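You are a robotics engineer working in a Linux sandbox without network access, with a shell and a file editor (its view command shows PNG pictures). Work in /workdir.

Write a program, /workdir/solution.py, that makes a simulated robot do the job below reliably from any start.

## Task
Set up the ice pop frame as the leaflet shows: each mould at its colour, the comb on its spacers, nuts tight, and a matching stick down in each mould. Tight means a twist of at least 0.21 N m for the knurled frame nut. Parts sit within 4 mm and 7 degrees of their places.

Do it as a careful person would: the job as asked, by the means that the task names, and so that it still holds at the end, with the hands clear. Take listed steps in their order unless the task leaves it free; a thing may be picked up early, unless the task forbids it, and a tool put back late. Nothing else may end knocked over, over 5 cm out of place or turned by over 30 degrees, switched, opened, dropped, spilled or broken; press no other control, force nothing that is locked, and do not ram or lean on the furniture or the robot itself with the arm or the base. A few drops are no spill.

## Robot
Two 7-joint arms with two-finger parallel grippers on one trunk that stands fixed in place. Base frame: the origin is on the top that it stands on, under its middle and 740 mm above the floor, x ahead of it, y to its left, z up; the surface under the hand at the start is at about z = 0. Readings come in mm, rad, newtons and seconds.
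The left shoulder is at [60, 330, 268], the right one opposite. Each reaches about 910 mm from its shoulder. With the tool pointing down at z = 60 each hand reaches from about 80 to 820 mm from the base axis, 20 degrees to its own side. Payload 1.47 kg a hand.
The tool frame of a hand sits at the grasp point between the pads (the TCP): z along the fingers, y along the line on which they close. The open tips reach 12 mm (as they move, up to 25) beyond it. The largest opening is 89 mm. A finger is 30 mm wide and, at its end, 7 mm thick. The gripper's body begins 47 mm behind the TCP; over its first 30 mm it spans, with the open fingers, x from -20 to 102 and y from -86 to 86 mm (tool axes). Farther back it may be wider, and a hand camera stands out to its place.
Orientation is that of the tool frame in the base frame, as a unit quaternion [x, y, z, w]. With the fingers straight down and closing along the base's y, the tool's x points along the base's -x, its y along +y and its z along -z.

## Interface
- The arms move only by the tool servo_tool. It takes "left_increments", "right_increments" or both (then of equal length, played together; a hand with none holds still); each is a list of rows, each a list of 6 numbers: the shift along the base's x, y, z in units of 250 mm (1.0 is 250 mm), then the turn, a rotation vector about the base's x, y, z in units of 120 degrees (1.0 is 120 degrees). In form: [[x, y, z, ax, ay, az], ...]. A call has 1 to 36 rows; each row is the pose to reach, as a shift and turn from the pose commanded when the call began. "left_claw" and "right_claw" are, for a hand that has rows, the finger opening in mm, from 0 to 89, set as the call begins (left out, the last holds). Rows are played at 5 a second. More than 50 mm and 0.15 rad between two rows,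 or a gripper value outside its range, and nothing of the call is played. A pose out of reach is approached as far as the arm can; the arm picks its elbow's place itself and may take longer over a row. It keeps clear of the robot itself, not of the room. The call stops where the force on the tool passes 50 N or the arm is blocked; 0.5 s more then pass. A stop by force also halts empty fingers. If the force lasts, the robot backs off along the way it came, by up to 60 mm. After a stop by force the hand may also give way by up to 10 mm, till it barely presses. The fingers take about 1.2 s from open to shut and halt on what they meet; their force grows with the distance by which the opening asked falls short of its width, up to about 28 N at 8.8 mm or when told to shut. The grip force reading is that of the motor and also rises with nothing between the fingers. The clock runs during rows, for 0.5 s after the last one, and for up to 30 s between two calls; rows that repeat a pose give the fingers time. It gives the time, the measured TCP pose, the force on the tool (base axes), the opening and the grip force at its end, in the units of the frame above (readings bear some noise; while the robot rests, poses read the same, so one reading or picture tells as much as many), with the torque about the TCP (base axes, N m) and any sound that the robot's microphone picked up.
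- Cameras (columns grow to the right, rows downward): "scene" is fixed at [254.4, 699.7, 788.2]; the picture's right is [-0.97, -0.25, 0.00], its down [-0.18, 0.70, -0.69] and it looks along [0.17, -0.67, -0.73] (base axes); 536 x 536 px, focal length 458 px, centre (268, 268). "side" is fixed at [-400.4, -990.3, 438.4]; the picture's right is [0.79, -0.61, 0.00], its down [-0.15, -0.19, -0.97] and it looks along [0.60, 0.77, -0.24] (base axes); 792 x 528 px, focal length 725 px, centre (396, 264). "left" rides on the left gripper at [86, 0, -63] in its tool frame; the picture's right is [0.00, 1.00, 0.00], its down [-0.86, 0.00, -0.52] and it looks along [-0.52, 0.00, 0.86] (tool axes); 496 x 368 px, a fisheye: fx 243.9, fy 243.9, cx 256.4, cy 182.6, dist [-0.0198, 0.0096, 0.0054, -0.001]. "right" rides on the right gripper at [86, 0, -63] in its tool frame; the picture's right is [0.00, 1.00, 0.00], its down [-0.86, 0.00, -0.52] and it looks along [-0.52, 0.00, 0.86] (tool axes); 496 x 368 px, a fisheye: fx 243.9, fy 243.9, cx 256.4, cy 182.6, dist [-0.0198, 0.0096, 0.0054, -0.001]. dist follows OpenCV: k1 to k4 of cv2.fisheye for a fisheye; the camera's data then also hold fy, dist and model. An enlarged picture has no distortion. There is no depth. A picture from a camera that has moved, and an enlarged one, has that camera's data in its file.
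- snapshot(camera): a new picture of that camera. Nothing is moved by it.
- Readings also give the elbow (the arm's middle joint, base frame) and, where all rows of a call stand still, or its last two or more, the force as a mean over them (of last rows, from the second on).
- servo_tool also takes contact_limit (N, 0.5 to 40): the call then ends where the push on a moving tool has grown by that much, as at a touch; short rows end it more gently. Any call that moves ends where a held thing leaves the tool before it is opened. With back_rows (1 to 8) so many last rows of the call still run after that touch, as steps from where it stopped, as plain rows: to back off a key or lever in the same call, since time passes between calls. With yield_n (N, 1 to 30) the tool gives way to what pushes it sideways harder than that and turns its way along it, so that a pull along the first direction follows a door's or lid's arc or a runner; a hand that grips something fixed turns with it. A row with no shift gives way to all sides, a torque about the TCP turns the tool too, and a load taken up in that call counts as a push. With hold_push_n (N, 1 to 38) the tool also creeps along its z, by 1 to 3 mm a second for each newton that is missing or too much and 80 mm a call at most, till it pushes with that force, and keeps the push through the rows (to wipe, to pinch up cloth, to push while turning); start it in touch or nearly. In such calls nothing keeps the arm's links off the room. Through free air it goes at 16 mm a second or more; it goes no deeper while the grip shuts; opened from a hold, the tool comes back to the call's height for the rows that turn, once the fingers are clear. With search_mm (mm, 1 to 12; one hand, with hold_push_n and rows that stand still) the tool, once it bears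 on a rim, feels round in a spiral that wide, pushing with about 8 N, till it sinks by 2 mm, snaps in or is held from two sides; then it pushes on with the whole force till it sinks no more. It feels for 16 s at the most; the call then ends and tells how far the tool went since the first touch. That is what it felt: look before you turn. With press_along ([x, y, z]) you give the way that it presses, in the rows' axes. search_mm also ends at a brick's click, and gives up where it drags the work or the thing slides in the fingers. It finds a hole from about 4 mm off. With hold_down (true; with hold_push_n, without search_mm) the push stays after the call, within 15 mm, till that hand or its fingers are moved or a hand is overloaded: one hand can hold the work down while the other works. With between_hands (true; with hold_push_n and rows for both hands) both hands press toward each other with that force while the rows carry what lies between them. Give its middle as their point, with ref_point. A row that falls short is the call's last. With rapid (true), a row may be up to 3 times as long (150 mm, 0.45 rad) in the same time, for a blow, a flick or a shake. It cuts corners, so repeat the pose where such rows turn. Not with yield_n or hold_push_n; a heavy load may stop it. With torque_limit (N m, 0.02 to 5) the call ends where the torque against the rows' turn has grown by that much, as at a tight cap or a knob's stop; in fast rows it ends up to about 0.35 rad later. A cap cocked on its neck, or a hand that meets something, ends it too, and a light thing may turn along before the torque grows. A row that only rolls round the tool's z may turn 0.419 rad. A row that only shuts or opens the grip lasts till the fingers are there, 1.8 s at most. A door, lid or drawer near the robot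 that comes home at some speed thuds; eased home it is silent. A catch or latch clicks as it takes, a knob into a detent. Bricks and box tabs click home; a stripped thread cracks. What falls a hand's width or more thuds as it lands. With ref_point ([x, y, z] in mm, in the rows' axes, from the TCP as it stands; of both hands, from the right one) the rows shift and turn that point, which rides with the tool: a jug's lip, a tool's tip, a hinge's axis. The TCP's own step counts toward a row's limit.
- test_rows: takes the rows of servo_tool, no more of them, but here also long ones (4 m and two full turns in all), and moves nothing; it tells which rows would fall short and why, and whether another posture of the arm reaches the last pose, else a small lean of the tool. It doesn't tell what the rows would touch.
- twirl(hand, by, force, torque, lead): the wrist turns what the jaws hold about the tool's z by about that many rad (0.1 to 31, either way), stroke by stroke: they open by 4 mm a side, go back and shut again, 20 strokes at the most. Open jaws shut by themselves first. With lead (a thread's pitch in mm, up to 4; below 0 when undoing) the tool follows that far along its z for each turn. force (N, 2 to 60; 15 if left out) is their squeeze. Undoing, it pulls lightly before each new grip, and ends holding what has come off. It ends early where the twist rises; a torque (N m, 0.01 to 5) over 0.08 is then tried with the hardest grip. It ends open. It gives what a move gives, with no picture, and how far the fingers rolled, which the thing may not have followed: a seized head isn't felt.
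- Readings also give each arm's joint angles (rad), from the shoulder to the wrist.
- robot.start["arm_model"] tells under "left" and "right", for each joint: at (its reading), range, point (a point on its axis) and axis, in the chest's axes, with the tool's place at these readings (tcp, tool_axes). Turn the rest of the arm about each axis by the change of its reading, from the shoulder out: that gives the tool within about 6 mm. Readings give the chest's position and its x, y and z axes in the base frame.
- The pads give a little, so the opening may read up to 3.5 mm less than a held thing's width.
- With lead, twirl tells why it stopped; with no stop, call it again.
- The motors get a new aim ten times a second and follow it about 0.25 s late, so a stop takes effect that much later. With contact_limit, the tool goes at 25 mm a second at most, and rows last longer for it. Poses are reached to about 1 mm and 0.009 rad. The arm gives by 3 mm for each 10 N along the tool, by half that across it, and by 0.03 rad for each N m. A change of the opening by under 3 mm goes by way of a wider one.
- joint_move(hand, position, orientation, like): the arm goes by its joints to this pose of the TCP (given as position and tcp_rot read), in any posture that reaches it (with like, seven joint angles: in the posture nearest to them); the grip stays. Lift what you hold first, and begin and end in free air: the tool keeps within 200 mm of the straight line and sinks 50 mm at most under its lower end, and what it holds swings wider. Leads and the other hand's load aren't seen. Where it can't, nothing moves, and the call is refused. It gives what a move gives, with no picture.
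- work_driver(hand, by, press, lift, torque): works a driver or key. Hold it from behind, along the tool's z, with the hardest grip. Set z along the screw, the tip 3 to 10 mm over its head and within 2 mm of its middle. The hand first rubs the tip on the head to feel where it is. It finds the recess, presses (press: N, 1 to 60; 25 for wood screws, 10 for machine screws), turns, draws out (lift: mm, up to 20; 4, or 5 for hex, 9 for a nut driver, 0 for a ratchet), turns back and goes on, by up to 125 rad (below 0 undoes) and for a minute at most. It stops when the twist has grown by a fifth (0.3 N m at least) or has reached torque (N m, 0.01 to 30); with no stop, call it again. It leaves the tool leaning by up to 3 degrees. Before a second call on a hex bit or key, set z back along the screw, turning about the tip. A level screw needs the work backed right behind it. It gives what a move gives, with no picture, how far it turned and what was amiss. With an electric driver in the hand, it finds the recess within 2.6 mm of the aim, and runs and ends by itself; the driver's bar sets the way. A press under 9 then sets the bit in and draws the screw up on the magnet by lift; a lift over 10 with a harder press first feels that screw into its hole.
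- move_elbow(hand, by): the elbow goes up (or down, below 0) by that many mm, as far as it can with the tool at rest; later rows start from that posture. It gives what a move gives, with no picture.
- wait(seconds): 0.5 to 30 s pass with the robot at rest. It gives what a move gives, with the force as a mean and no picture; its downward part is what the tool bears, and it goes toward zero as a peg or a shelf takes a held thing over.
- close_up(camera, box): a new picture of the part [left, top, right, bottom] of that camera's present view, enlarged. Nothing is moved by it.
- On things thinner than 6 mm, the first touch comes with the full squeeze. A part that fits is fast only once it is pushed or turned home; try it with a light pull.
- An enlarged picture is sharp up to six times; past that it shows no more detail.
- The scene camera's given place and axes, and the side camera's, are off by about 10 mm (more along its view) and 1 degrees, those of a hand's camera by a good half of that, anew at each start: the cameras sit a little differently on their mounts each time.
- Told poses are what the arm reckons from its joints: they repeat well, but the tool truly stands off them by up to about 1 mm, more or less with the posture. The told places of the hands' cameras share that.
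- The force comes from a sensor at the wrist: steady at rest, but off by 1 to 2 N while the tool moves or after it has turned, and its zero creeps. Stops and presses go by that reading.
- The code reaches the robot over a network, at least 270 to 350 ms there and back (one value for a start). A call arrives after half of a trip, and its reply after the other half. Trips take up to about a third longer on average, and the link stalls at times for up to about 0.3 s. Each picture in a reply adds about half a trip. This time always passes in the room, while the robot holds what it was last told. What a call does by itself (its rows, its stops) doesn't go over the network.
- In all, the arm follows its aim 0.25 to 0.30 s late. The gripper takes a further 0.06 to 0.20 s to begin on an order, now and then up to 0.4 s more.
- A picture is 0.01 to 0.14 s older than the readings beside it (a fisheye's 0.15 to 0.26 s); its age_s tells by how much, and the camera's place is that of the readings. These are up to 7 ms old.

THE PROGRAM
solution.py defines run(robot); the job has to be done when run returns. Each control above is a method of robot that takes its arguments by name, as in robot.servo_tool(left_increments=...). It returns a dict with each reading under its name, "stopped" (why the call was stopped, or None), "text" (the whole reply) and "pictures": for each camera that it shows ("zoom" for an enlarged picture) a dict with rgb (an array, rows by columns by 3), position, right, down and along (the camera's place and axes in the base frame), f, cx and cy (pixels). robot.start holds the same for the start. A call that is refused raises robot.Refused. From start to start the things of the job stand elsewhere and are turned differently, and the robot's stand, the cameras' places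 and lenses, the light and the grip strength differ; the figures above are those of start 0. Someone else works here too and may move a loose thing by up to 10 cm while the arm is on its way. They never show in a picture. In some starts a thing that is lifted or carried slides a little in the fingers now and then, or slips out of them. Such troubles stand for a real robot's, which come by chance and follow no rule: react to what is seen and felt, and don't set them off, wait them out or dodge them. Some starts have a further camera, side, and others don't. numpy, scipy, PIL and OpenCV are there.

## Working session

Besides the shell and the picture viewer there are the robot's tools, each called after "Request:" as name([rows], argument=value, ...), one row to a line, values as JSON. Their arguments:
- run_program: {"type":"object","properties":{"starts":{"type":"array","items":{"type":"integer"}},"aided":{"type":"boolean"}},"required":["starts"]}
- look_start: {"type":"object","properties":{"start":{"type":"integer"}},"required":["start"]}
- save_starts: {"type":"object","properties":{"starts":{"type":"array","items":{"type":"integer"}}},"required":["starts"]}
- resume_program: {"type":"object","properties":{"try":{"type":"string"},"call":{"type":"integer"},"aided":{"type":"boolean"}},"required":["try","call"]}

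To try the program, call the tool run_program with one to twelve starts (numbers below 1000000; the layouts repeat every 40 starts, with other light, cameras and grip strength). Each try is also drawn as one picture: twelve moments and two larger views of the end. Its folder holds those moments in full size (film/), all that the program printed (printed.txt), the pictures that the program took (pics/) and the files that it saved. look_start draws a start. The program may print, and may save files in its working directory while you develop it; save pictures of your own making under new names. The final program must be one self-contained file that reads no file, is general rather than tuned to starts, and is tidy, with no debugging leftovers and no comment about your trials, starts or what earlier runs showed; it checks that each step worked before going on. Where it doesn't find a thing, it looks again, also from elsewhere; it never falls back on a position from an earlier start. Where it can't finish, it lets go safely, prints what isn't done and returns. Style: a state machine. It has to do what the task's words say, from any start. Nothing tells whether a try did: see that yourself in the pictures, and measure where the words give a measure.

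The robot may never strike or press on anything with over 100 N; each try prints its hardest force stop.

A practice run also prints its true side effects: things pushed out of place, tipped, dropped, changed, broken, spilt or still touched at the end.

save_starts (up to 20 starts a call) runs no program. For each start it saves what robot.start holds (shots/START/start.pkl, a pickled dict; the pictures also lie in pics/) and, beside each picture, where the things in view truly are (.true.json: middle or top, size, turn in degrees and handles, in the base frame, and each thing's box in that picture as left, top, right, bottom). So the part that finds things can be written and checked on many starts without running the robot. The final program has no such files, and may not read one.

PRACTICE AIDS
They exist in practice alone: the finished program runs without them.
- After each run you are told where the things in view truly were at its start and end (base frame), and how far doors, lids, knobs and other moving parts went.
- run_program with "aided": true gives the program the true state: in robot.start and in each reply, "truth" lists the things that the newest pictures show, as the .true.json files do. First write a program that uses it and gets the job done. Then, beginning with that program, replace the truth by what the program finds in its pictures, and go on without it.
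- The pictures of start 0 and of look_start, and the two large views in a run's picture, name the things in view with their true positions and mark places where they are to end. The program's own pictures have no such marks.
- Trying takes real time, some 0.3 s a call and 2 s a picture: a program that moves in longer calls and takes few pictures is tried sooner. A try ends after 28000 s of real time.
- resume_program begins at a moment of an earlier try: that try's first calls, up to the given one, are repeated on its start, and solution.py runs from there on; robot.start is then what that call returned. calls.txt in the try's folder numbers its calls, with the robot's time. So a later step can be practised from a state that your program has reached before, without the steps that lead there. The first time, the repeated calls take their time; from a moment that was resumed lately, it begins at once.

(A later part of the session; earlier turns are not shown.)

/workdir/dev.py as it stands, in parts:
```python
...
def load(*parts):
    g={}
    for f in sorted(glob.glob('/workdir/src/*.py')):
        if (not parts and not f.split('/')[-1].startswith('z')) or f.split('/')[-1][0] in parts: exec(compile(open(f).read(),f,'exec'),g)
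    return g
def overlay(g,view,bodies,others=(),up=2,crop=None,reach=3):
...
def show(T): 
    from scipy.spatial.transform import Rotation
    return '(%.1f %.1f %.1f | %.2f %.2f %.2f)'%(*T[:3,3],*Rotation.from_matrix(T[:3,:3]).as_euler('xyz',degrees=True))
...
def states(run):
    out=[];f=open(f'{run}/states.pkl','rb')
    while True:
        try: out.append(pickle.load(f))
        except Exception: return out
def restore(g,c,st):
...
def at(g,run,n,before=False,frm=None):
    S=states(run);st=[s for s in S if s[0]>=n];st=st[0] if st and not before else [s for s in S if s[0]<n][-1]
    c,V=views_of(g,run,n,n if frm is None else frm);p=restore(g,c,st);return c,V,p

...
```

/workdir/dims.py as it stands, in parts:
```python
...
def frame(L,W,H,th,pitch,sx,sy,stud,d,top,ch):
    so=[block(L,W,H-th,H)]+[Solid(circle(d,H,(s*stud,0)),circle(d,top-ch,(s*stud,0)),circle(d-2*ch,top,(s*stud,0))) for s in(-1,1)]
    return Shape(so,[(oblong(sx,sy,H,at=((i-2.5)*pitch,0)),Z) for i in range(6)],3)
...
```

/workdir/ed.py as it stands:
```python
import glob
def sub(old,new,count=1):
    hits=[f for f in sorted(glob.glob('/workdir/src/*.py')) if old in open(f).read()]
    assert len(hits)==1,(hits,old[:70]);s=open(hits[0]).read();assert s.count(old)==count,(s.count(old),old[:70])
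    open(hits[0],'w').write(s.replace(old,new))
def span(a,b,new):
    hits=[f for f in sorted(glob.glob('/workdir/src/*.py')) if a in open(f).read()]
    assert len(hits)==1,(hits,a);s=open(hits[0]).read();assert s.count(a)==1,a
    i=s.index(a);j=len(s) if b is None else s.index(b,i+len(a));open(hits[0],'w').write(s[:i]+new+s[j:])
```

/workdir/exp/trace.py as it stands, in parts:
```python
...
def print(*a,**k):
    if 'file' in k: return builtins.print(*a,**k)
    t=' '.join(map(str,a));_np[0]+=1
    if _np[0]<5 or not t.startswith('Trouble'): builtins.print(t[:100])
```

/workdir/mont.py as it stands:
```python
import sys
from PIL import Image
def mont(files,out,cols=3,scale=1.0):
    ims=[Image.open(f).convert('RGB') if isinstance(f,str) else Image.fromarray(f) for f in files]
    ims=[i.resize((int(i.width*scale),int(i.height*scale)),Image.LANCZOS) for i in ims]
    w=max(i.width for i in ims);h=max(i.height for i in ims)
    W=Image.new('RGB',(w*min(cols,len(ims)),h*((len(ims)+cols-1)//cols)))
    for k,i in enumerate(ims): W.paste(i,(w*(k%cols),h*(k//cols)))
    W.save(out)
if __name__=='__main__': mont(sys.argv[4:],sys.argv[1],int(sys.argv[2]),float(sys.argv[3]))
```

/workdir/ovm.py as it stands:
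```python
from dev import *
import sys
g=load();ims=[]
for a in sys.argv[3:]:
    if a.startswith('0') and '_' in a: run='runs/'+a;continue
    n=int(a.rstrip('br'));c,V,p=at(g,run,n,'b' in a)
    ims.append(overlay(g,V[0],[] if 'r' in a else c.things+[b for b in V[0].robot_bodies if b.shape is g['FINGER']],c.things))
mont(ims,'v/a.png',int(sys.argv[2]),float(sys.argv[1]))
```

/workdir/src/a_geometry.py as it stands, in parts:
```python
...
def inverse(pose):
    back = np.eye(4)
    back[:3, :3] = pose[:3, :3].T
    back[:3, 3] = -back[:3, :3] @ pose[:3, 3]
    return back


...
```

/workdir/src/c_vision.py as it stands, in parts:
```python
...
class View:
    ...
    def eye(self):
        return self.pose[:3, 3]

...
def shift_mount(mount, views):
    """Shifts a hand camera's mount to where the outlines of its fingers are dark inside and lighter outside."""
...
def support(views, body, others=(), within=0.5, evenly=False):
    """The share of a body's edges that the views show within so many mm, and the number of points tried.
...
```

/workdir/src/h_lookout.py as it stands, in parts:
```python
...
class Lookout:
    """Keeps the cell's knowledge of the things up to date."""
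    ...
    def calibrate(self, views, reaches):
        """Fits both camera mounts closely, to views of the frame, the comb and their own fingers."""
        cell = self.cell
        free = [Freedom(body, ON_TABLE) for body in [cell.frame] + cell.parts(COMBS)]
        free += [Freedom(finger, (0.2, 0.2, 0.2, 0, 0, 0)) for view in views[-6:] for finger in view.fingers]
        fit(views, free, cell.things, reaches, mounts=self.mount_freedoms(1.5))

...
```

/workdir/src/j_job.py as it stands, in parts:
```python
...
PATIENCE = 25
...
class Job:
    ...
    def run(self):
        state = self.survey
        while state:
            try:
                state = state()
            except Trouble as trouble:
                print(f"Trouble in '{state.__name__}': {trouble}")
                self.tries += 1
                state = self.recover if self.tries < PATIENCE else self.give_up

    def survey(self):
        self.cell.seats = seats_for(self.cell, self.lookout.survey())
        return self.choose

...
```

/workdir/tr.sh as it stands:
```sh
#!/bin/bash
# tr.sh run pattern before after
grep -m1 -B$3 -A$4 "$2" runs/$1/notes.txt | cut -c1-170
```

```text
truly, at the start (base frame, mm): ice pop frame middle [291.0, 153.0, 65.0], turned -133.0 degrees; orange pop mould middle [557.0, 341.0, 50.0], turned -135.0 degrees; pink pop mould middle [401.0, 467.0, 13.0], turned 109.0 degrees; green pop mould middle [689.0, 373.0, 42.0], turned -64.0 degrees; orange pop mould middle [496.0, 402.0, 50.0], turned -135.0 degrees; green pop mould middle [482.0, 211.0, 42.0], turned -17.0 degrees; pink pop mould middle [635.0, 265.0, 42.0], turned 102.0 degrees; orange pop stick middle [83.0, -160.0, 62.0], turned -129.0 degrees; pink pop stick middle [160.0, -160.0, 62.0], turned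 -129.0 degrees; green pop stick middle [130.0, -197.0, 62.0], turned -129.0 degrees; orange pop stick middle [190.0, -123.0, 62.0], turned -129.0 degrees; green pop stick middle [144.0, -85.0, 62.0], turned -129.0 degrees; pink pop stick middle [113.0, -122.0, 62.0], turned -129.0 degrees; stick comb middle [202.0, 195.0, 6.0], turned -133.0 degrees; spacer middle [209.0, 426.0, 11.0], turned -125.0 degrees; spacer middle [97.0, 199.0, 11.0], turned -152.0 degrees
truly, at the end (base frame, mm): ice pop frame middle [291.0, 153.0, 65.0], turned -133.0 degrees; orange pop mould middle [275.0, 135.0, 52.0], turned -133.0 degrees; pink pop mould middle [209.0, 66.0, 52.0], turned -133.0 degrees; green pop mould middle [308.0, 171.0, 52.0], turned -133.0 degrees; orange pop mould middle [375.0, 240.0, 52.0], turned -133.0 degrees; green pop mould middle [243.0, 101.0, 52.0], turned 47.0 degrees; pink pop mould middle [342.0, 205.0, 52.0], turned 47.0 degrees; orange pop stick middle [83.0, -160.0, 62.0], turned -129.0 degrees; pink pop stick middle [160.0, -160.0, 62.0], turned -129.0 degrees; green pop stick middle [130.0, -197.0, 62.0], turned -129.0 degrees; orange pop stick middle [190.0, -123.0, 62.0], turned -129.0 degrees; green pop stick middle [144.0, -85.0, 62.0], turned -129.0 degrees; pink pop stick middle [113.0, -122.0, 62.0], turned -129.0 degrees; stick comb middle [292.0, 153.0, 108.0], turned -134.0 degrees; spacer middle [409.0, 276.0, 91.0], turned 136.0 degrees; spacer middle [174.0, 29.0, 91.0], turned -178.0 degrees
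Trouble in 'check': the white spacer isn't where it was put
solution.py:2462: UserWarning: Gimbal lock detected. Setting third angle to zero since it is not possible to uniquely determine all angles.
  try: gen.send((r,time.process_time()-t))
Trouble in 'approach': the white spacer isn't where it was
Trouble in 'approach': the white spacer isn't where it was
Trouble in 'approach': the white spacer isn't where it was
Not done: yellow nut at +170 mm, orange stick at -120 mm, orange stick at +24 mm, pink stick at -72 
t 1381.0 calls 735

start 290: the program crashed; ended at 1164 s after 525 calls; force stops 0; side effects: none; picture: runs/042_start290/film.png
truly, at the start (base frame, mm): ice pop frame middle [327.0, -20.0, 65.0], turned -96.0 degrees; orange pop mould middle [354.0, 429.0, 13.0], turned 104.0 degrees; pink pop mould middle [317.0, 225.0, 50.0], turned -90.0 degrees; green pop mould middle [262.0, 460.0, 13.0], turned -83.0 degrees; orange pop mould middle [317.0, 285.0, 50.0], turned -90.0 degrees; green pop mould middle [403.0, 225.0, 50.0], turned -90.0 degrees; pink pop mould middle [415.0, 484.0, 42.0], turned -136.0 degrees; orange pop stick middle [334.0, -385.0, 62.0], turned -103.0 degrees; pink pop stick middle [403.0, -353.0, 62.0], turned -103.0 degrees; green pop stick middle [392.0, -399.0, 62.0], turned -103.0 degrees; orange pop stick middle [414.0, -306.0, 62.0], turned -103.0 degrees; green pop stick middle [356.0, -292.0, 62.0], turned -103.0 degrees; pink pop stick middle [345.0, -339.0, 62.0], turned -103.0 degrees; stick comb middle [114.0, -71.0, 6.0], turned 86.0 degrees; spacer middle [232.0, 273.0, 11.0], turned -172.0 degrees; spacer middle [183.0, -183.0, 11.0], turned -39.0 degrees
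truly, at the end (base frame, mm): ice pop frame middle [327.0, -20.0, 65.0], turned -96.0 degrees; orange pop mould middle [340.0, 100.0, 52.0], turned -96.0 degrees; pink pop mould middle [315.0, -139.0, 52.0], turned -97.0 degrees; green pop mould middle [330.0, 3.0, 52.0], turned -96.0 degrees; orange pop mould middle [325.0, -45.0, 52.0], turned -96.0 degrees; green pop mould middle [320.0, -92.0, 52.0], turned -96.0 degrees; pink pop mould middle [336.0, 51.0, 52.0], turned -96.0 degrees; orange pop stick middle [333.0, -386.0, 62.0], turned -103.0 degrees; pink pop stick middle [403.0, -353.0, 62.0], turned -103.0 degrees; green pop stick middle [392.0, -399.0, 62.0], turned -103.0 degrees; orange pop stick middle [340.0, 100.0, 96.0], turned -96.0 degrees; green pop stick middle [355.0, -292.0, 62.0], turned -103.0 degrees; pink pop stick middle [344.0, -339.0, 62.0], turned -103.0 degrees; stick comb middle [328.0, -20.0, 108.0], turned -96.0 degrees; spacer middle [345.0, 150.0, 91.0], turned 168.0 degrees; spacer middle [311.0, -189.0, 91.0], turned -64.0 degrees
Trouble in 'lower': the pink mould slipped out of the fingers
Trouble in 'approach': the yellow nut isn't where it was
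Trouble in 'check': the orange stick isn't where it was put
Trouble in 'recover': the frame wasn't found again
t 1162.9 calls 525
Traceback (most recent call last):
  File "solution.py", line 2496, in run
    try: job.run()
         ~~~~~~~^^
  File "solution.py", line 2185, in run
    state = state()
  File "solution.py", line 2460, in w
    try: r=f(s,*a,**k)
           ~^^^^^^^^^^
  File "solution.py", line 2389, in recover
    self.lookout.rescan(cell.frame.middle)
    ~~~~~~~~~~~~~~~~~~~^^^^^^^^^^^^^^^^^^^
  File "solution.py", line 1598, in rescan
    self.follow_frame(views)
    ~~~~~~~~~~~~~~~~~^^^^^^^
  File "solution.py", line 1662, in follow_frame
    if self.fit_frame(views):
       ~~~~~~~~~~~~~~^^^^^^^
  File "solution.py", line 2462, in w
    try: gen.send((r,time.process_time()-t))
         ~~~~~~~~^^^^^^^^^^^^^^^^^^^^^^^^^^^
  File "solution.py", line 2490, in _ff
    LOG.note('    frame',r,_d(p,s.cell.frame.pose),'%.2f %d'%support(views,s.cell.frame,s.cell.things,.8))
                           ~~^^^^^^^^^^^^^^^^^^^^^
  File "solution.py", line 2454, in _d
    def _d(A,B): return '[%.1f %.1f %.1f|%.1f %.1f %.1f]'%(*(B[:3,3]-A[:3,3]),*turn_between(A,B)/DEG)
                                                                               ~~~~~~~~~~~~^^^^^
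  File "solution.py", line 68, in turn_between
    return Rotation.from_matrix(b[:3, :3] @ a[:3, :3].T).as_rotvec()
           ~~~~~~~~~~~~~~~~~~~~^^^^^^^^^^^^^^^^^^^^^^^^^
  File "scipy/spatial/transform/_rotation.pyx", line 1143, in scipy.spatial.transform._rotation.Rotation.from_matrix
ValueError: Non-positive determinant (left-handed or null coordinate frame) in rotation matrix 0: [[ 7.20672329e-15 -8.52307860e-16  8.48924201e-08]
 [-8.52307860e-16  1.00798750e-16 -1.00398575e-08]
 [ 8.48924201e-08 -1.00398575e-08  1.00000000e+00]].

start 328: the program ran to its end; ended at 1104 s after 456 calls; force stops 1, the hardest at 50 N; side effects: none; picture: runs/042_start328/film.png
truly, at the start (base frame, mm): ice pop frame middle [324.0, -23.0, 65.0], turned -78.0 degrees; orange pop mould middle [555.0, 270.0, 42.0], turned -113.0 degrees; pink pop mould middle [317.0, 225.0, 50.0], turned -90.0 degrees; green pop mould middle [378.0, 453.0, 42.0], turned -47.0 degrees; orange pop mould middle [317.0, 285.0, 50.0], turned -90.0 degrees; green pop mould middle [403.0, 225.0, 50.0], turned -90.0 degrees; pink pop mould middle [562.0, 361.0, 42.0], turned 13.0 degrees; orange pop stick middle [297.0, -401.0, 62.0], turned -116.0 degrees; pink pop stick middle [372.0, -384.0, 62.0], turned -116.0 degrees; green pop stick middle [351.0, -427.0, 62.0], turned -116.0 degrees; orange pop stick middle [393.0, -341.0, 62.0], turned -116.0 degrees; green pop stick middle [339.0, -314.0, 62.0], turned -116.0 degrees; pink pop stick middle [318.0, -358.0, 62.0], turned -116.0 degrees; stick comb middle [151.0, 49.0, 6.0], turned -84.0 degrees; spacer middle [220.0, 223.0, 11.0], turned -50.0 degrees; spacer middle [200.0, -306.0, 11.0], turned 135.0 degrees
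truly, at the end (base frame, mm): ice pop frame middle [324.0, -23.0, 65.0], turned -78.0 degrees; orange pop mould middle [330.0, -46.0, 52.0], turned -77.0 degrees; pink pop mould middle [350.0, -139.0, 52.0], turned -78.0 degrees; green pop mould middle [320.0, 1.0, 52.0], turned -78.0 degrees; orange pop mould middle [299.0, 95.0, 52.0], turned -78.0 degrees; green pop mould middle [340.0, -93.0, 52.0], turned -78.0 degrees; pink pop mould middle [309.0, 47.0, 52.0], turned 102.0 degrees; orange pop stick middle [330.0, -47.0, 96.0], turned -78.0 degrees; pink pop stick middle [371.0, -384.0, 62.0], turned -116.0 degrees; green pop stick middle [350.0, -427.0, 62.0], turned -116.0 degrees; orange pop stick middle [160.0, -99.0, 8.0], turned -160.0 degrees; green pop stick middle [339.0, -314.0, 62.0], turned -116.0 degrees; pink pop stick middle [318.0, -357.0, 62.0], turned -116.0 degrees; stick comb middle [325.0, -24.0, 108.0], turned -78.0 degrees; spacer middle [289.0, 143.0, 91.0], turned -73.0 degrees; spacer middle [360.0, -189.0, 91.0], turned 159.0 degrees
Trouble in 'approach': the white spacer isn't where it was
Trouble in 'aim': the frame isn't where it was
Trouble in 'redirect': the frame wasn't found again
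Trouble in 'carry': stopped in row 9 (right hand): the force on the tool passed its limit at 50 N (t
Not done: orange stick at -120 mm, pink stick at -72 mm, pink stick at +120 mm, green stick at -24 m
t 1103.4 calls 456

start 300: the program ran to its end; ended at 1088 s after 487 calls; force stops 0; side effects: none; picture: runs/042_start300/film.png
truly, at the start (base frame, mm): ice pop frame middle [392.0, 84.0, 65.0], turned -84.0 degrees; orange pop mould middle [403.0, 385.0, 50.0], turned -90.0 degrees; pink pop mould middle [317.0, 325.0, 50.0], turned -90.0 degrees; green pop mould middle [255.0, 557.0, 42.0], turned -5.0 degrees; orange pop mould middle [317.0, 385.0, 50.0], turned -90.0 degrees; green pop mould middle [533.0, 286.0, 42.0], turned 50.0 degrees; pink pop mould middle [416.0, 536.0, 42.0], turned -83.0 degrees; orange pop stick middle [220.0, -295.0, 62.0], turned -91.0 degrees; pink pop stick middle [281.0, -248.0, 62.0], turned -91.0 degrees; green pop stick middle [280.0, -296.0, 62.0], turned -91.0 degrees; orange pop stick middle [282.0, -200.0, 62.0], turned -91.0 degrees; green pop stick middle [222.0, -199.0, 62.0], turned -91.0 degrees; pink pop stick middle [221.0, -247.0, 62.0], turned -91.0 degrees; stick comb middle [257.0, 35.0, 6.0], turned -79.0 degrees; spacer middle [168.0, 223.0, 11.0], turned 4.0 degrees; spacer middle [158.0, -74.0, 11.0], turned 82.0 degrees
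truly, at the end (base frame, mm): ice pop frame middle [391.0, 84.0, 65.0], turned -84.0 degrees; orange pop mould middle [395.0, 60.0, 52.0], turned -84.0 degrees; pink pop mould middle [404.0, -36.0, 52.0], turned -84.0 degrees; green pop mould middle [391.0, 107.0, 52.0], turned -84.0 degrees; orange pop mould middle [381.0, 203.0, 52.0], turned -84.0 degrees; green pop mould middle [400.0, 12.0, 52.0], turned 96.0 degrees; pink pop mould middle [385.0, 155.0, 52.0], turned -84.0 degrees; orange pop stick middle [581.0, -257.0, 6.0], turned -89.0 degrees; pink pop stick middle [281.0, -248.0, 62.0], turned -91.0 degrees; green pop stick middle [280.0, -296.0, 62.0], turned -91.0 degrees; orange pop stick middle [380.0, 204.0, 96.0], turned -85.0 degrees; green pop stick middle [222.0, -199.0, 62.0], turned -91.0 degrees; pink pop stick middle [221.0, -247.0, 62.0], turned -91.0 degrees; stick comb middle [392.0, 85.0, 108.0], turned -84.0 degrees; spacer middle [375.0, 253.0, 91.0], turned -33.0 degrees; spacer middle [409.0, -85.0, 91.0], turned 120.0 degrees
Trouble in 'aim': the frame isn't where it was
Trouble in 'redirect': the frame wasn't found again
Trouble in 'redirect': there is no place to set the orange stick down
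Trouble in 'redirect': there is no place to set the orange stick down
Not done: orange stick at +24 mm, pink stick at -72 mm, pink stick at +120 mm, green stick at -24 mm
t 1087.6 calls 487

start 296: the program crashed; ended at 1209 s after 557 calls; force stops 1, the hardest at 52 N; side effects: none; picture: runs/042_start296/film.png
truly, at the start (base frame, mm): ice pop frame middle [354.0, -30.0, 65.0], turned -90.0 degrees; orange pop mould middle [543.0, 253.0, 42.0], turned 149.0 degrees; pink pop mould middle [317.0, 225.0, 50.0], turned -90.0 degrees; green pop mould middle [366.0, 431.0, 25.0], turned 1.0 degrees; orange pop mould middle [317.0, 285.0, 50.0], turned -90.0 degrees; green pop mould middle [467.0, 163.0, 42.0], turned -92.0 degrees; pink pop mould middle [479.0, 392.0, 42.0], turned -75.0 degrees; orange pop stick middle [374.0, -384.0, 62.0], turned -84.0 degrees; pink pop stick middle [429.0, -330.0, 62.0], turned -84.0 degrees; green pop stick middle [434.0, -378.0, 62.0], turned -84.0 degrees; orange pop stick middle [424.0, -283.0, 62.0], turned -84.0 degrees; green pop stick middle [364.0, -289.0, 62.0], turned -84.0 degrees; pink pop stick middle [369.0, -337.0, 62.0], turned -84.0 degrees; stick comb middle [254.0, -106.0, 6.0], turned 95.0 degrees; spacer middle [239.0, 151.0, 11.0], turned 126.0 degrees; spacer middle [150.0, -214.0, 11.0], turned -104.0 degrees
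truly, at the end (base frame, mm): ice pop frame middle [317.0, -70.0, 65.0], turned -77.0 degrees; orange pop mould middle [323.0, -93.0, 52.0], turned 103.0 degrees; pink pop mould middle [344.0, -186.0, 52.0], turned -77.0 degrees; green pop mould middle [312.0, -46.0, 52.0], turned 103.0 degrees; orange pop mould middle [290.0, 47.0, 52.0], turned -76.0 degrees; green pop mould middle [334.0, -139.0, 52.0], turned -77.0 degrees; pink pop mould middle [301.0, 0.0, 52.0], turned -77.0 degrees; orange pop stick middle [42.0, 139.0, 8.0], turned 60.0 degrees; pink pop stick middle [429.0, -330.0, 62.0], turned -84.0 degrees; green pop stick middle [434.0, -378.0, 62.0], turned -84.0 degrees; orange pop stick middle [290.0, 47.0, 96.0], turned -77.0 degrees; green pop stick middle [364.0, -289.0, 62.0], turned -84.0 degrees; pink pop stick middle [369.0, -337.0, 62.0], turned -84.0 degrees; stick comb middle [318.0, -70.0, 108.0], turned -77.0 degrees; spacer middle [279.0, 97.0, 91.0], turned 135.0 degrees; spacer middle [356.0, -235.0, 91.0], turned -49.0 degrees
Trouble in 'carry': the left hand would fall short
Trouble in 'aim': the frame isn't where it was
Trouble in 'redirect': the frame wasn't found again
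Trouble in 'redirect': the frame wasn't found again
solution.py:1857: RuntimeWarning: invalid value encountered in cast
  key = arm.hand, grip.opening, rise, np.int32(np.rint(100 * pose)).tobytes()
solution.py:2462: UserWarning: Gimbal lock detected. Setting third angle to zero since it is not possible to uniquely determine all angles.
  try: gen.send((r,time.process_time()-t))
solution.py:128: RuntimeWarning: invalid value encountered in divide
  along = np.clip(rays @ (self.middle - eye) / np.sum(rays * rays, axis=1), 0, 1)
t 1208.8 calls 557
Traceback (most recent call last):
  File "solution.py", line 2496, in run
    try: job.run()
         ~~~~~~~^^
  File "solution.py", line 2185, in run
    state = state()
  File "solution.py", line 2460, in w
    try: r=f(s,*a,**k)
           ~^^^^^^^^^^
  File "solution.py", line 2400, in recover
    self.lookout.rescan(part.bulk)
    ~~~~~~~~~~~~~~~~~~~^^^^^^^^^^^
  File "solution.py", line 1599, in rescan
    self.find_missing(views)
    ~~~~~~~~~~~~~~~~~^^^^^^^
  File "solution.py", line 1568, in find_missing
    cell.things += filter(None, [self.find(views, kind, colour, ground)])
                                 ~~~~~~~~~^^^^^^^^^^^^^^^^^^^^^^^^^^^^^
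  File "solution.py", line 1575, in find
    if seat.holds(part) and not any(map(seat.holds, self.cell.parts())):
       ~~~~~~~~~~^^^^^^
  File "solution.py", line 2120, in holds
    askew = turn_between(part.pose, self.nearest(part.pose)) * [1, 1, 0.5]
            ~~~~~~~~~~~~^^^^^^^^^^^^^^^^^^^^^^^^^^^^^^^^^^^^
  File "solution.py", line 68, in turn_between
    return Rotation.from_matrix(b[:3, :3] @ a[:3, :3].T).as_rotvec()
           ~~~~~~~~~~~~~~~~~~~~^^^^^^^^^^^^^^^^^^^^^^^^^
  File "scipy/spatial/transform/_rotation.pyx", line 1143, in scipy.spatial.transform._rotation.Rotation.from_matrix
ValueError: Non-positive determinant (left-handed or null coordinate frame) in rotation matrix 0: [[ 1.98824925e+135  2.07699076e+132  5.06138998e+126]
 [ 2.07699076e+132  9.84487767e+131 -3.47281482e+124]
 [ 5.06138998e+126 -3.47281482e+124  1.45145940e+118]].

start 327: the program ran to its end; ended at 1581 s after 753 calls; force stops 0; side effects: none; picture: runs/042_start327/film.png
truly, at the start (base frame, mm): ice pop frame middle [361.0, 0.0, 65.0], turned 95.0 degrees; orange pop mould middle [386.0, 313.0, 50.0], turned -90.0 degrees; pink pop mould middle [301.0, 253.0, 50.0], turned -90.0 degrees; green pop mould middle [253.0, 511.0, 42.0], turned 33.0 degrees; orange pop mould middle [300.0, 313.0, 50.0], turned -90.0 degrees; green pop mould middle [387.0, 253.0, 50.0], turned -90.0 degrees; pink pop mould middle [371.0, 453.0, 42.0], turned 112.0 degrees; orange pop stick middle [385.0, -337.0, 62.0], turned -94.0 degrees; pink pop stick middle [448.0, -292.0, 62.0], turned -94.0 degrees; green pop stick middle [445.0, -340.0, 62.0], turned -94.0 degrees; orange pop stick middle [451.0, -245.0, 62.0], turned -94.0 degrees; green pop stick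 middle [391.0, -241.0, 62.0], turned -94.0 degrees; pink pop stick middle [388.0, -289.0, 62.0], turned -94.0 degrees; stick comb middle [250.0, 20.0, 6.0], turned -90.0 degrees; spacer middle [200.0, 175.0, 11.0], turned 148.0 degrees; spacer middle [193.0, -32.0, 11.0], turned 157.0 degrees
truly, at the end (base frame, mm): ice pop frame middle [361.0, 0.0, 65.0], turned 95.0 degrees; orange pop mould middle [371.0, -120.0, 52.0], turned -85.0 degrees; pink pop mould middle [367.0, -73.0, 52.0], turned -85.0 degrees; green pop mould middle [354.0, 71.0, 52.0], turned 95.0 degrees; orange pop mould middle [358.0, 24.0, 52.0], turned -85.0 degrees; green pop mould middle [363.0, -25.0, 52.0], turned -86.0 degrees; pink pop mould middle [350.0, 119.0, 52.0], turned 95.0 degrees; orange pop stick middle [371.0, -120.0, 96.0], turned -85.0 degrees; pink pop stick middle [222.0, -517.0, 8.0], turned -150.0 degrees; green pop stick middle [445.0, -340.0, 62.0], turned -93.0 degrees; orange pop stick middle [358.0, 23.0, 96.0], turned -85.0 degrees; green pop stick middle [391.0, -241.0, 62.0], turned -94.0 degrees; pink pop stick middle [388.0, -289.0, 62.0], turned -94.0 degrees; stick comb middle [360.0, -1.0, 108.0], turned 95.0 degrees; spacer middle [345.0, 169.0, 91.0], turned 130.0 degrees; spacer middle [374.0, -170.0, 91.0], turned 149.0 degrees
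Trouble in 'aim': the frame isn't where it was
Trouble in 'redirect': the frame wasn't found again
Trouble in 'redirect': the frame wasn't found again
Trouble in 'check': the pink stick isn't where it was put
solution.py:1857: RuntimeWarning: invalid value encountered in cast
  key = arm.hand, grip.opening, rise, np.int32(np.rint(100 * pose)).tobytes()
Not done: pink stick at -72 mm, pink stick at +120 mm, green stick at -24 mm, green stick at +72 mm
t 1581.0 calls 753
```

```bash
cd /workdir && grep -n "^def inverse" -A6 src/a_geometry.py; python3 - <<'EOF'
from dev import *
for run in ('runs/042_start296','runs/042_start313'):
    S=states(run);out=[]
    for st in S:
        if st[1] in('check','recover','redirect'):
            F=[p for n,c,p,r,s in st[2] if n=='FRAME'][0];out.append('%d:%.0e(%d,%d)'%(st[0],np.abs(F[:3,:3]@F[:3,:3].T-np.eye(3)).max(),*np.nan_to_num(F[:2,3]).clip(-9999,9999)))
    print(run,' '.join(out[:16]))
EOF
grep -n "TROUBLE\|limit" runs/042_start296/notes.txt | head -8 | cut -c1-170
```

```text
47:def inverse(pose):
48-    back = np.eye(4)
49-    back[:3, :3] = pose[:3, :3].T
50-    back[:3, 3] = -back[:3, :3] @ pose[:3, 3]
51-    return back
52-
53-
runs/042_start296 73:3e-15(355,-29) 90:3e-14(355,-29) 107:2e-13(355,-29) 124:2e-12(355,-29) 141:2e-11(355,-29) 162:2e-11(355,-29) 180:2e-10(355,-28) 198:2e-09(354,-29) 219:2e-09(354,-29) 226:5e-09(354,-28) 235:4e-08(355,-29) 245:4e-08(355,-29) 264:4e-07(355,-29) 292:3e-06(355,-28) 303:1e-05(355,-28) 317:3e-05(354,-29)
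runs/042_start313 75:1e-15(290,153) 92:1e-14(291,154) 109:1e-13(290,153) 126:1e-12(290,154) 145:9e-12(291,152) 162:8e-11(290,152) 193:2e-09(292,151) 217:2e-08(291,152) 233:6e-08(292,152) 249:2e-07(292,152) 264:5e-07(292,152) 283:2e-06(292,151) 299:5e-06(292,152) 316:5e-06(292,152) 345:1e-05(291,152) 366:1e-05(291,152)
67:218   368 TROUBLE travel the left hand would fall short
68:218   368 TROUBLE carry the left hand would fall short
113:339   703 TROUBLE travel the left hand would fall short
115:342   708 TROUBLE travel the left hand would fall short
151:413   962 TROUBLE aim the frame isn't where it was
157:447  1018 TROUBLE redirect the frame wasn't found again
163:475  1060 TROUBLE redirect the frame wasn't found again
168:487  1076 TROUBLE check the orange stick isn't where it was put
```

```bash
cd /workdir && python3 - <<'EOF'
from ed import *
span('def inverse(pose):','def ','')
EOF
sed -n 1,46p src/a_geometry.py; ./tr.sh 042_start313 "TROUBLE check the white" 9 50 | grep -v "refit\|frame True" | cut -c1-150; tail -12 runs/042_start313/notes.txt | cut -c1-150
```

```text
"""Sets up the ice pop frame in the leaflet's order: moulds, spacers, comb, nuts, sticks.

Every thing is found by fitting its shape to pictures from the hand cameras. Lengths are in mm,
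angles in rad, and a pose is a 4 x 4 matrix in the base frame unless its name says otherwise.
"""
import contextlib
import functools
import itertools

import cv2
import numpy as np
from scipy import fft, ndimage
from scipy.spatial import ConvexHull, distance
from scipy.spatial.transform import Rotation

DEG = np.pi / 180
X, Y, Z = np.eye(3)
HANDS = ("left", "right")


# ---------------------------------------------------------------- geometry

def norm(v):
    return np.sqrt(np.sum(np.square(v), axis=-1))


def unit(v):
    return v / np.maximum(norm(v), 1e-9)[..., None]


def wrap(angle):
    return (angle + np.pi) % (2 * np.pi) - np.pi


def shift(v):
    pose = np.eye(4)
    pose[:3, 3] = v
    return pose


def turn(vector):
    pose = np.eye(4)
    pose[:3, :3] = cv2.Rodrigues(np.asarray(vector, float))[0]
    return pose


162   298 == white spacer (209.2 425.8 0.0|-0.0 -0.0 82.5) left w20/34 p-10 r0 cost 3.5 -> white spacer at -170 mm cpu 1.2
169   310   grip 19.9 [ 0.2 -0.1  0.2]
176   315     load [-13.9 0.1 16.1|-0.0 20.9 -0.0] 0.55 280
177   322   lower [0.3 -0.1 -0.4|0.1 0.0 -0.3] [-0.1  0.  -0.1] [-0.01 -0.04  0.  ]
180   325 TROUBLE check the white spacer isn't where it was put
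193   345   recover cpu 1.1
193   345 == white spacer (97.8 198.6 0.0|0.0 0.0 -32.1) right w20/34 p-10 r0 cost 5.8 -> white spacer at +170 mm cpu 1.8
203   368   grip 19.9 [ 0.1  0.  -0.1]
213   379     load [-1.3 0.7 -0.1|0.1 -0.2 -0.0] 0.83 242
214   385   lower [0.1 0.6 0.5|0.3 -0.1 -0.2] [-0.4 -0.6  2. ] [0.01 0.04 0.  ]
217   388 == white spacer (453.5 314.7 10.0|111.6 90.0 0.0) left w20/27 p-90 r0 cost 31.9 -> (340.3 421.1 10.0|-90.0 90.0 0.0) cpu 6.4
222   403 TROUBLE approach the white spacer isn't where it was
233   422   recover cpu 1.2
233   422 == white spacer (447.2 306.7 0.0|-0.0 0.0 20.4) left w20/34 p10 r0 cost 18.8 -> white spacer at -170 mm cpu 2.3
238   429 TROUBLE approach the white spacer isn't where it was
249   447   recover cpu 1.1
249   447 == white spacer (448.0 307.1 -0.0|-0.0 0.0 25.6) left w20/34 p-10 r0 cost 24.8 -> white spacer at -170 mm cpu 3.1
253   456 TROUBLE approach the white spacer isn't where it was
264   473   recover cpu 1.1
264   473 == white spacer (444.0 295.8 10.0|-59.8 90.0 0.0) left w20/27 p70 r0 cost 52.4 -> (334.8 422.5 10.0|-60.0 90.0 0.0) cpu 6.8
270   489 TROUBLE approach the white spacer isn't where it was
283   509   recover cpu 1.1
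283   509 == white spacer (442.1 312.0 10.0|40.6 90.0 0.0) left w22/29 p130 r0 cost 62.0 -> (406.7 492.0 10.0|-60.0 90.0 0.0) cpu 6.8
288   522 TROUBLE approach the white spacer isn't where it was
299   539   recover cpu 1.0
299   539 == white spacer (440.1 312.2 10.0|39.8 90.0 0.0) left w22/29 p70 r0 cost 74.7 -> (334.8 422.5 10.0|-60.0 90.0 0.0) cpu 6.8
305   555   grip 22.1 [ 0.3 -0.1  3.5]
312   564     load [0.3 -0.9 0.3|-0.0 0.0 -0.0] 0.51 148
313   568   lower [-0.0 0.2 0.2|0.2 -0.1 0.1] [-0.6 -0.1  2.3] [-0.01  0.02  0.  ]
316   571 == white spacer (333.3 422.6 10.0|-59.6 90.0 0.0) left w20/27 p-20 r0 cost 42.7 -> white spacer at -170 mm cpu 1.6
324   589 stopped servo_tool stopped in row 4 (left hand): the force on the tool changed by as much as was asked; the commanded pose now lies on the r
325   590   grip 19.6 [-0.9  0.6  8. ]
327   592 stopped servo_tool stopped in row 1 (left hand): the force on the tool changed by as much as was asked; the commanded pose now lies on the r
328   593 TROUBLE lift the white spacer is caught
345   618   recover cpu 1.4
345   618 == white spacer (347.4 442.6 10.0|119.5 90.0 0.0) left w20/34 p-90 r0 cost 15.2 -> (417.7 492.0 10.0|-120.0 90.0 0.0) cpu 8.1
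695  1331 TROUBLE recover no camera can get a view of it
704  1344     frame False [0.0 0.0 0.0|0.0 -0.0 0.0] 0.20 990
704  1344 TROUBLE recover no camera can get a view of it
712  1355     frame False [0.0 0.0 0.0|0.0 -0.0 0.0] 0.21 989
712  1355 TROUBLE recover no camera can get a view of it
719  1363     frame False [0.0 0.0 0.0|0.0 -0.0 0.0] 0.21 990
719  1363 TROUBLE recover no camera can get a view of it
727  1372     frame False [0.0 0.0 0.0|0.0 -0.0 0.0] 0.20 1167
727  1372 TROUBLE recover no camera can get a view of it
735  1381     frame False [0.0 0.0 0.0|0.0 -0.0 0.0] 0.22 1069
735  1381 TROUBLE recover no camera can get a view of it
735  1381   give_up cpu 0.0
```

```bash
cd /workdir && python3 - <<'EOF'
from ed import *
sub('''def wrap(angle):''','''def inverse(pose):
    return np.linalg.inv(pose)


def wrap(angle):''')
sub('''                state = self.recover if self.tries < PATIENCE else self.give_up
''','''                state = self.recover if self.tries < PATIENCE else self.give_up
            except Exception as error:
                print(f"Error in '{state.__name__}': {error!r}")
                state = state != self.give_up and self.give_up
''')
EOF
sed -n 50,62p src/a_geometry.py; python3 ovm.py 0.42 4 042_start313 175r 175 176r 176 180 222 238 270 312 324 2>&1 | tail -1; grep close_up runs/042_start313/calls.txt | awk '$1>160 && $1<330{printf $1" "}'
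```

```text
def apply(pose, points):
    return np.asarray(points, float) @ pose[:3, :3].T + pose[:3, 3]


def flat(x, y, yaw, z=0.0):
    return shift([x, y, z]) @ turn(Z * yaw)


def heading(v):
    return np.arctan2(v[1], v[0])


IndexError: list index out of range
162 167 175 176 180 185 188 193 201 212 213 217 222 227 230 233 238 243 246 249 253 258 261 264 270 275 278 283 288 293 296 299 303 311 312 316 323 
```

```bash
cd /workdir && python3 ovm.py 0.42 4 042_start313 175r 175b 175 176r 180 185r 222r 238 270 312 316 323
```

```text
(no output)
```

View /workdir/v/a.png

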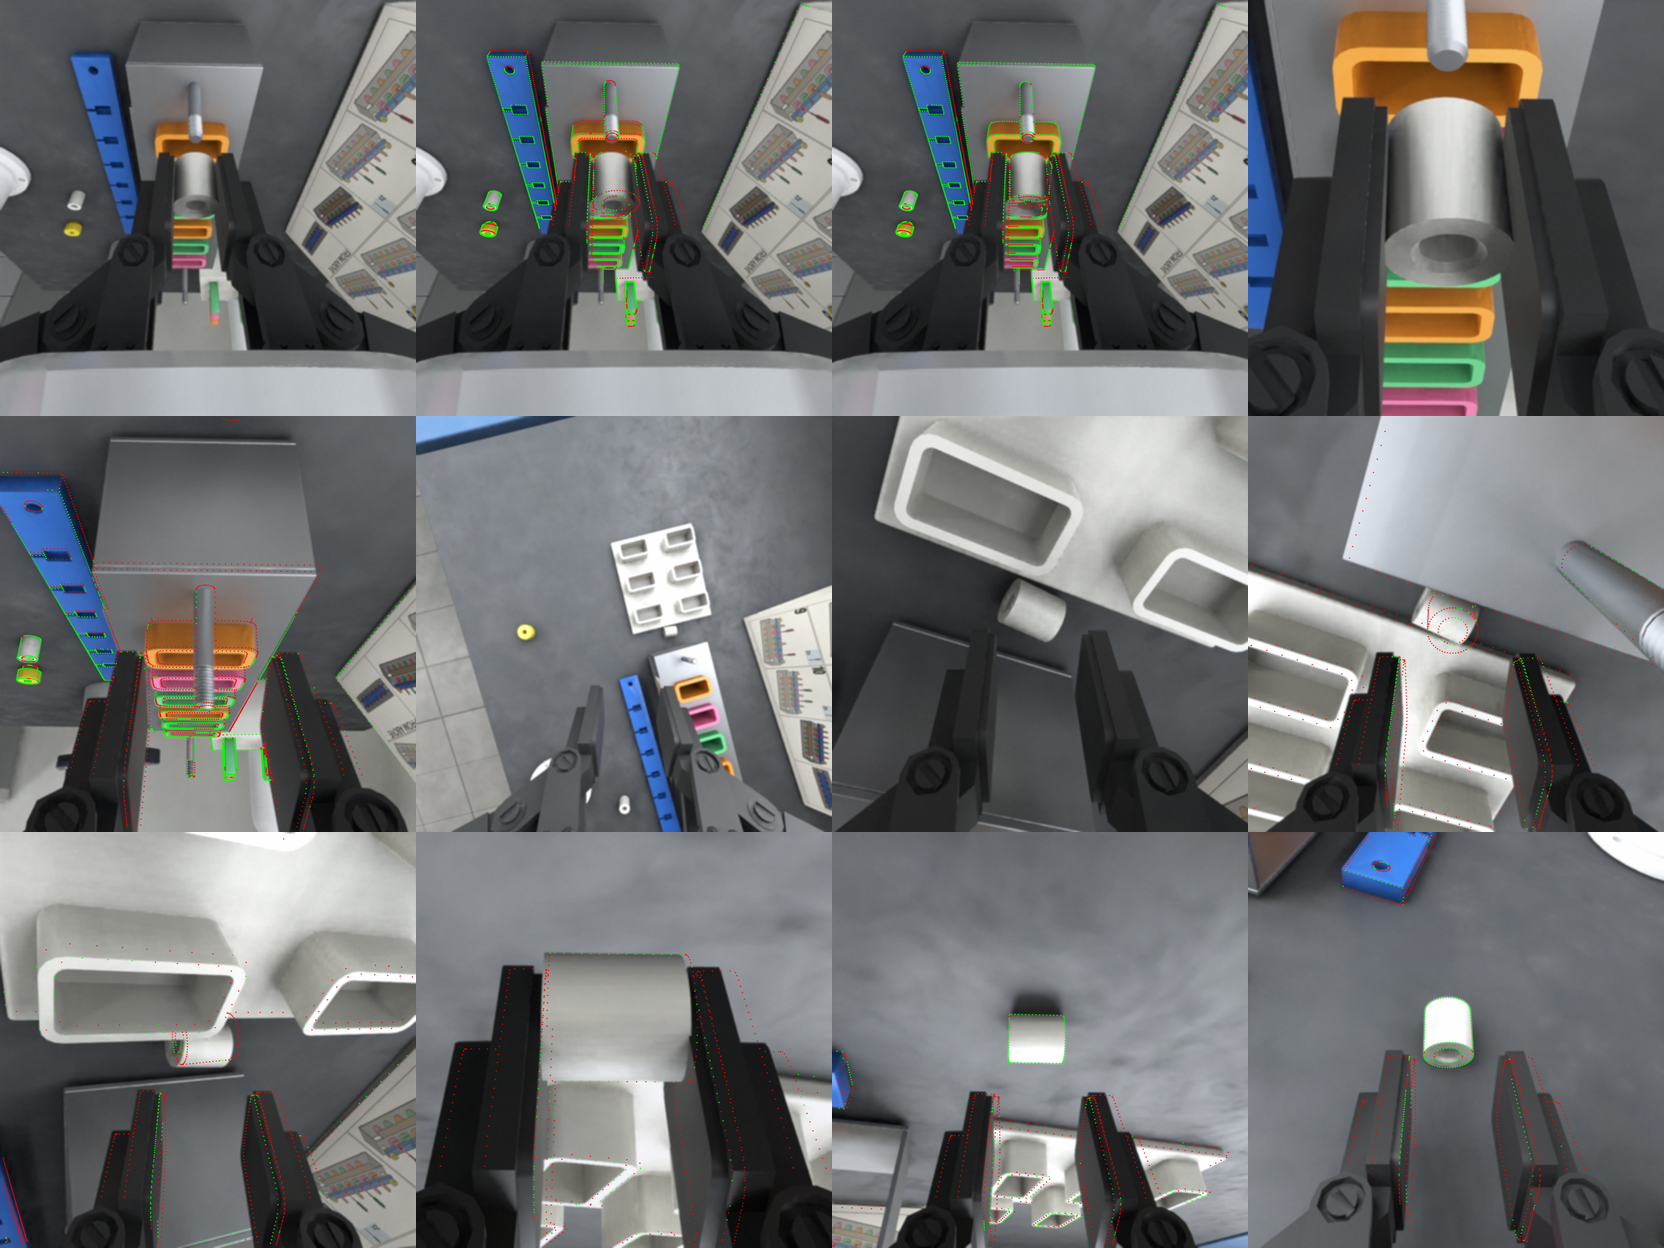

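```bash
cd /workdir && head -42 runs/042_start313/notes.txt | cut -c1-150; cat > d57.py <<'EOF'
from dev import *
import sys
g=load();globals().update(g)
run=sys.argv[1]
st=[s for s in states(run) if s[1]=='survey'][0]
c,V,p=at(g,run,st[0],frm=0)
for a in c.arms: print(a.hand,show(a.mount.pose))
for v in V: print(v.n,v.arm.hand,'%.2f %d'%support([v],c.frame,c.things),['%.2f'%support([v],f,[])[0] for f in v.fingers],end=' | ')
for a in c.arms: shift_mount(a.mount,V[:9]);print('\nshift',a.hand,show(a.mount.pose))
EOF
python3 d57.py runs/042_start313
```

```text
 22    37     detour None cpu 0.9
 22    37 TROUBLE travel no free way for the right arm
 22    37     detour None cpu 1.1
 22    37 TROUBLE travel no free way for the right arm
 22    37 TROUBLE travel the right arm can't make way
 22    37 TROUBLE travel the right arm can't make way
 22    37 TROUBLE travel the right arm can't make way
 27    47     detour None cpu 0.9
 27    47 TROUBLE travel no free way for the right arm
 27    47     detour None cpu 1.0
 27    47 TROUBLE travel no free way for the right arm
 27    47 TROUBLE travel the right arm can't make way
 27    47 TROUBLE travel the right arm can't make way
 27    47     detour None cpu 1.0
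 27    47 TROUBLE travel no free way for the right arm
 55   124 survey cpu 43 (292.3 151.9 0.0|-0.0 0.0 -133.2) (-8.2 0.2 -2.1|0.3 1.2 -0.8) (3.0 4.4 -0.1|-0.2 0.6 -0.5) missing 0 [] []
 55   124 == orange mould (496.4 401.6 8.0|-0.0 -0.0 45.3) left w56/70 p0 r0 cost 0.8 -> orange mould at -120 mm cpu 0.2
 62   135     refit orange mould [-1.9 -0.2 0.0|-0.0 -0.0 -0.2] 0.98
 64   141   grip 56.0 [0.  0.  0.4]
 71   148     load [0.7 -0.8 -1.1|-0.1 -0.3 0.1] 0.82 562
 71   148     frame True [-1.2 1.4 -0.3|0.0 -0.0 0.1] 0.82 745
 72   155   lower [0.2 -0.1 0.2|-0.1 -0.0 -0.2] [-0.5 -0.1  1.9] [0.03 0.07 0.01]
 75   158     frame True [-0.7 0.0 -0.1|0.0 -0.0 -0.1] 0.97 471
 75   158     refit orange mould [0.6 0.4 0.0|0.0 0.0 0.2] 1.02
 75   158 == orange mould (557.7 340.5 8.0|-0.0 -0.0 45.3) left w56/70 p0 r0 cost 1.1 -> orange mould at +24 mm cpu 0.1
 79   161     refit orange mould [-1.9 -0.1 0.0|-0.0 0.0 -0.4] 0.93
 81   167   grip 56.0 [0.  0.2 0.3]
 88   174     load [-0.1 -0.3 -0.2|0.2 -0.2 -0.1] 0.70 584
 88   174     frame True [1.4 0.8 0.2|0.0 -0.0 0.2] 0.89 397
 89   181   lower [0.2 -0.7 -0.7|-0.1 -0.1 -0.2] [-2.3 -2.7  0.9] [-0.05  0.02 -0.01]
 92   184     frame True [-0.5 0.4 -0.6|0.0 -0.0 -0.2] 0.95 406
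 92   184     refit orange mould [0.2 0.1 -0.0|0.0 -0.0 0.5] 1.02
 92   184 == pink mould (634.7 265.6 0.0|0.0 0.0 -77.8) left w56/70 p0 r0 cost 1.4 -> pink mould at -72 mm cpu 0.2
 96   188     refit pink mould [0.1 -3.0 0.0|-0.0 -0.0 -0.3] 0.83
 98   194   grip 56.0 [-0.2 -0.1  0.4]
105   200     load [0.8 -0.7 -1.9|-0.0 -0.3 -0.1] 0.80 573
105   200     frame True [-0.1 -1.2 0.8|0.0 -0.0 0.1] 0.81 460
106   207   lower [0.2 -0.1 0.4|0.1 -0.1 -0.1] [-1.1  0.5  2.9] [-0.01  0.09 -0.02]
109   210     frame True [-0.5 -0.1 -0.1|0.0 -0.0 -0.1] 0.96 254
109   210     refit pink mould [0.6 0.5 0.0|0.0 -0.0 0.3] 1.02
109   210 == pink mould (413.7 429.0 9.5|0.0 84.7 109.1) left w56/70 p-20 r0 cost 21.2 -> pink mould at +120 mm cpu 0.2
113   217     refit pink mould [1.4 -2.5 0.0|-0.0 -0.0 -0.2] 0.92
left (-8.2 0.2 -2.1 | 0.27 1.16 -0.76)
right (3.0 4.4 -0.1 | -0.19 0.57 -0.50)
2 right 0.94 1242 ['0.60', '0.66'] | 4 left 0.55 1150 ['0.21', '0.33'] | 7 right 0.81 1010 ['0.39', '0.57'] | 10 left 0.76 1373 ['0.23', '0.41'] | 13 left 0.11 56 ['0.25', '0.42'] | 19 left 0.74 231 ['0.41', '0.58'] | 22 left 0.80 867 ['0.36', '0.55'] | 27 left 0.75 1071 ['0.39', '0.45'] | 31 left 0.96 310 ['0.40', '0.40'] | 35 left 0.68 1173 ['0.35', '0.42'] | 38 left 0.56 1148 ['0.18', '0.36'] | 41 left 0.51 1289 ['0.59', '0.74'] | 46 right 0.83 1171 ['0.68', '0.56'] | 49 right 0.73 1107 ['0.71', '0.54'] | 52 right 0.67 1226 ['0.43', '0.45'] | 55 left 0.50 1240 ['0.45', '0.42'] | 
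shift left (-4.0 -1.0 -2.0 | 0.00 0.00 0.00)

shift right (4.0 4.0 0.0 | 0.00 0.00 0.00)
```

```bash
cd /workdir && cat > d58.py <<'EOF'
from dev import *
import sys,time
g=load();globals().update(g)
run=sys.argv[1]
st=[s for s in states(run) if s[1]=='survey'][0]
c,V,p=at(g,run,st[0],frm=0);L=Lookout(c)
def rep(t):
    print(t,show(c.frame.pose),*[(show(a.mount.pose),'%.2f'%support([v for v in V if v.arm is a],c.frame,c.things)[0],'%.2f'%np.mean([support([v],f,[])[0] for v in V if v.arm is a for f in v.fingers])) for a in c.arms])
rep('start')
for r in [(4,3,2,2),(6,4,3,2),(6,4,3,2),(10,8,6,4,3,2)]:
    t=time.time();L.calibrate(V,r);rep('%s %.1f'%(r,time.time()-t))
restore(g,c,st)
mont([overlay(g,v,c.things+v.fingers,c.things) for v in V if v.n in(38,41)],'v/a.png',2,.85)
EOF
python3 d58.py runs/042_start313
```

```text
start (292.3 151.9 0.0 | -0.00 0.00 -133.17) ('(-8.2 0.2 -2.1 | 0.27 1.16 -0.76)', '0.64', '0.40') ('(3.0 4.4 -0.1 | -0.19 0.57 -0.50)', '0.80', '0.56')
(4, 3, 2, 2) 1.3 (292.4 152.1 0.0 | -0.00 0.00 -133.16) ('(-8.3 0.4 -2.0 | 0.29 1.17 -0.76)', '0.65', '0.39') ('(3.1 4.3 -0.1 | -0.22 0.56 -0.51)', '0.78', '0.55')
(6, 4, 3, 2) 1.3 (292.3 152.2 0.0 | 0.00 0.00 -133.17) ('(-8.1 0.2 -2.0 | 0.26 1.15 -0.75)', '0.68', '0.41') ('(2.9 4.4 -0.1 | -0.20 0.59 -0.49)', '0.77', '0.56')
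(6, 4, 3, 2) 1.4 (292.3 152.2 0.0 | 0.00 0.00 -133.18) ('(-8.1 0.2 -2.0 | 0.26 1.15 -0.75)', '0.68', '0.40') ('(2.9 4.4 -0.1 | -0.19 0.60 -0.49)', '0.76', '0.56')
(10, 8, 6, 4, 3, 2) 2.1 (292.2 152.3 0.0 | 0.00 0.00 -133.18) ('(-8.1 0.2 -2.0 | 0.27 1.15 -0.74)', '0.68', '0.41') ('(2.9 4.6 -0.1 | -0.15 0.60 -0.48)', '0.76', '0.55')
```

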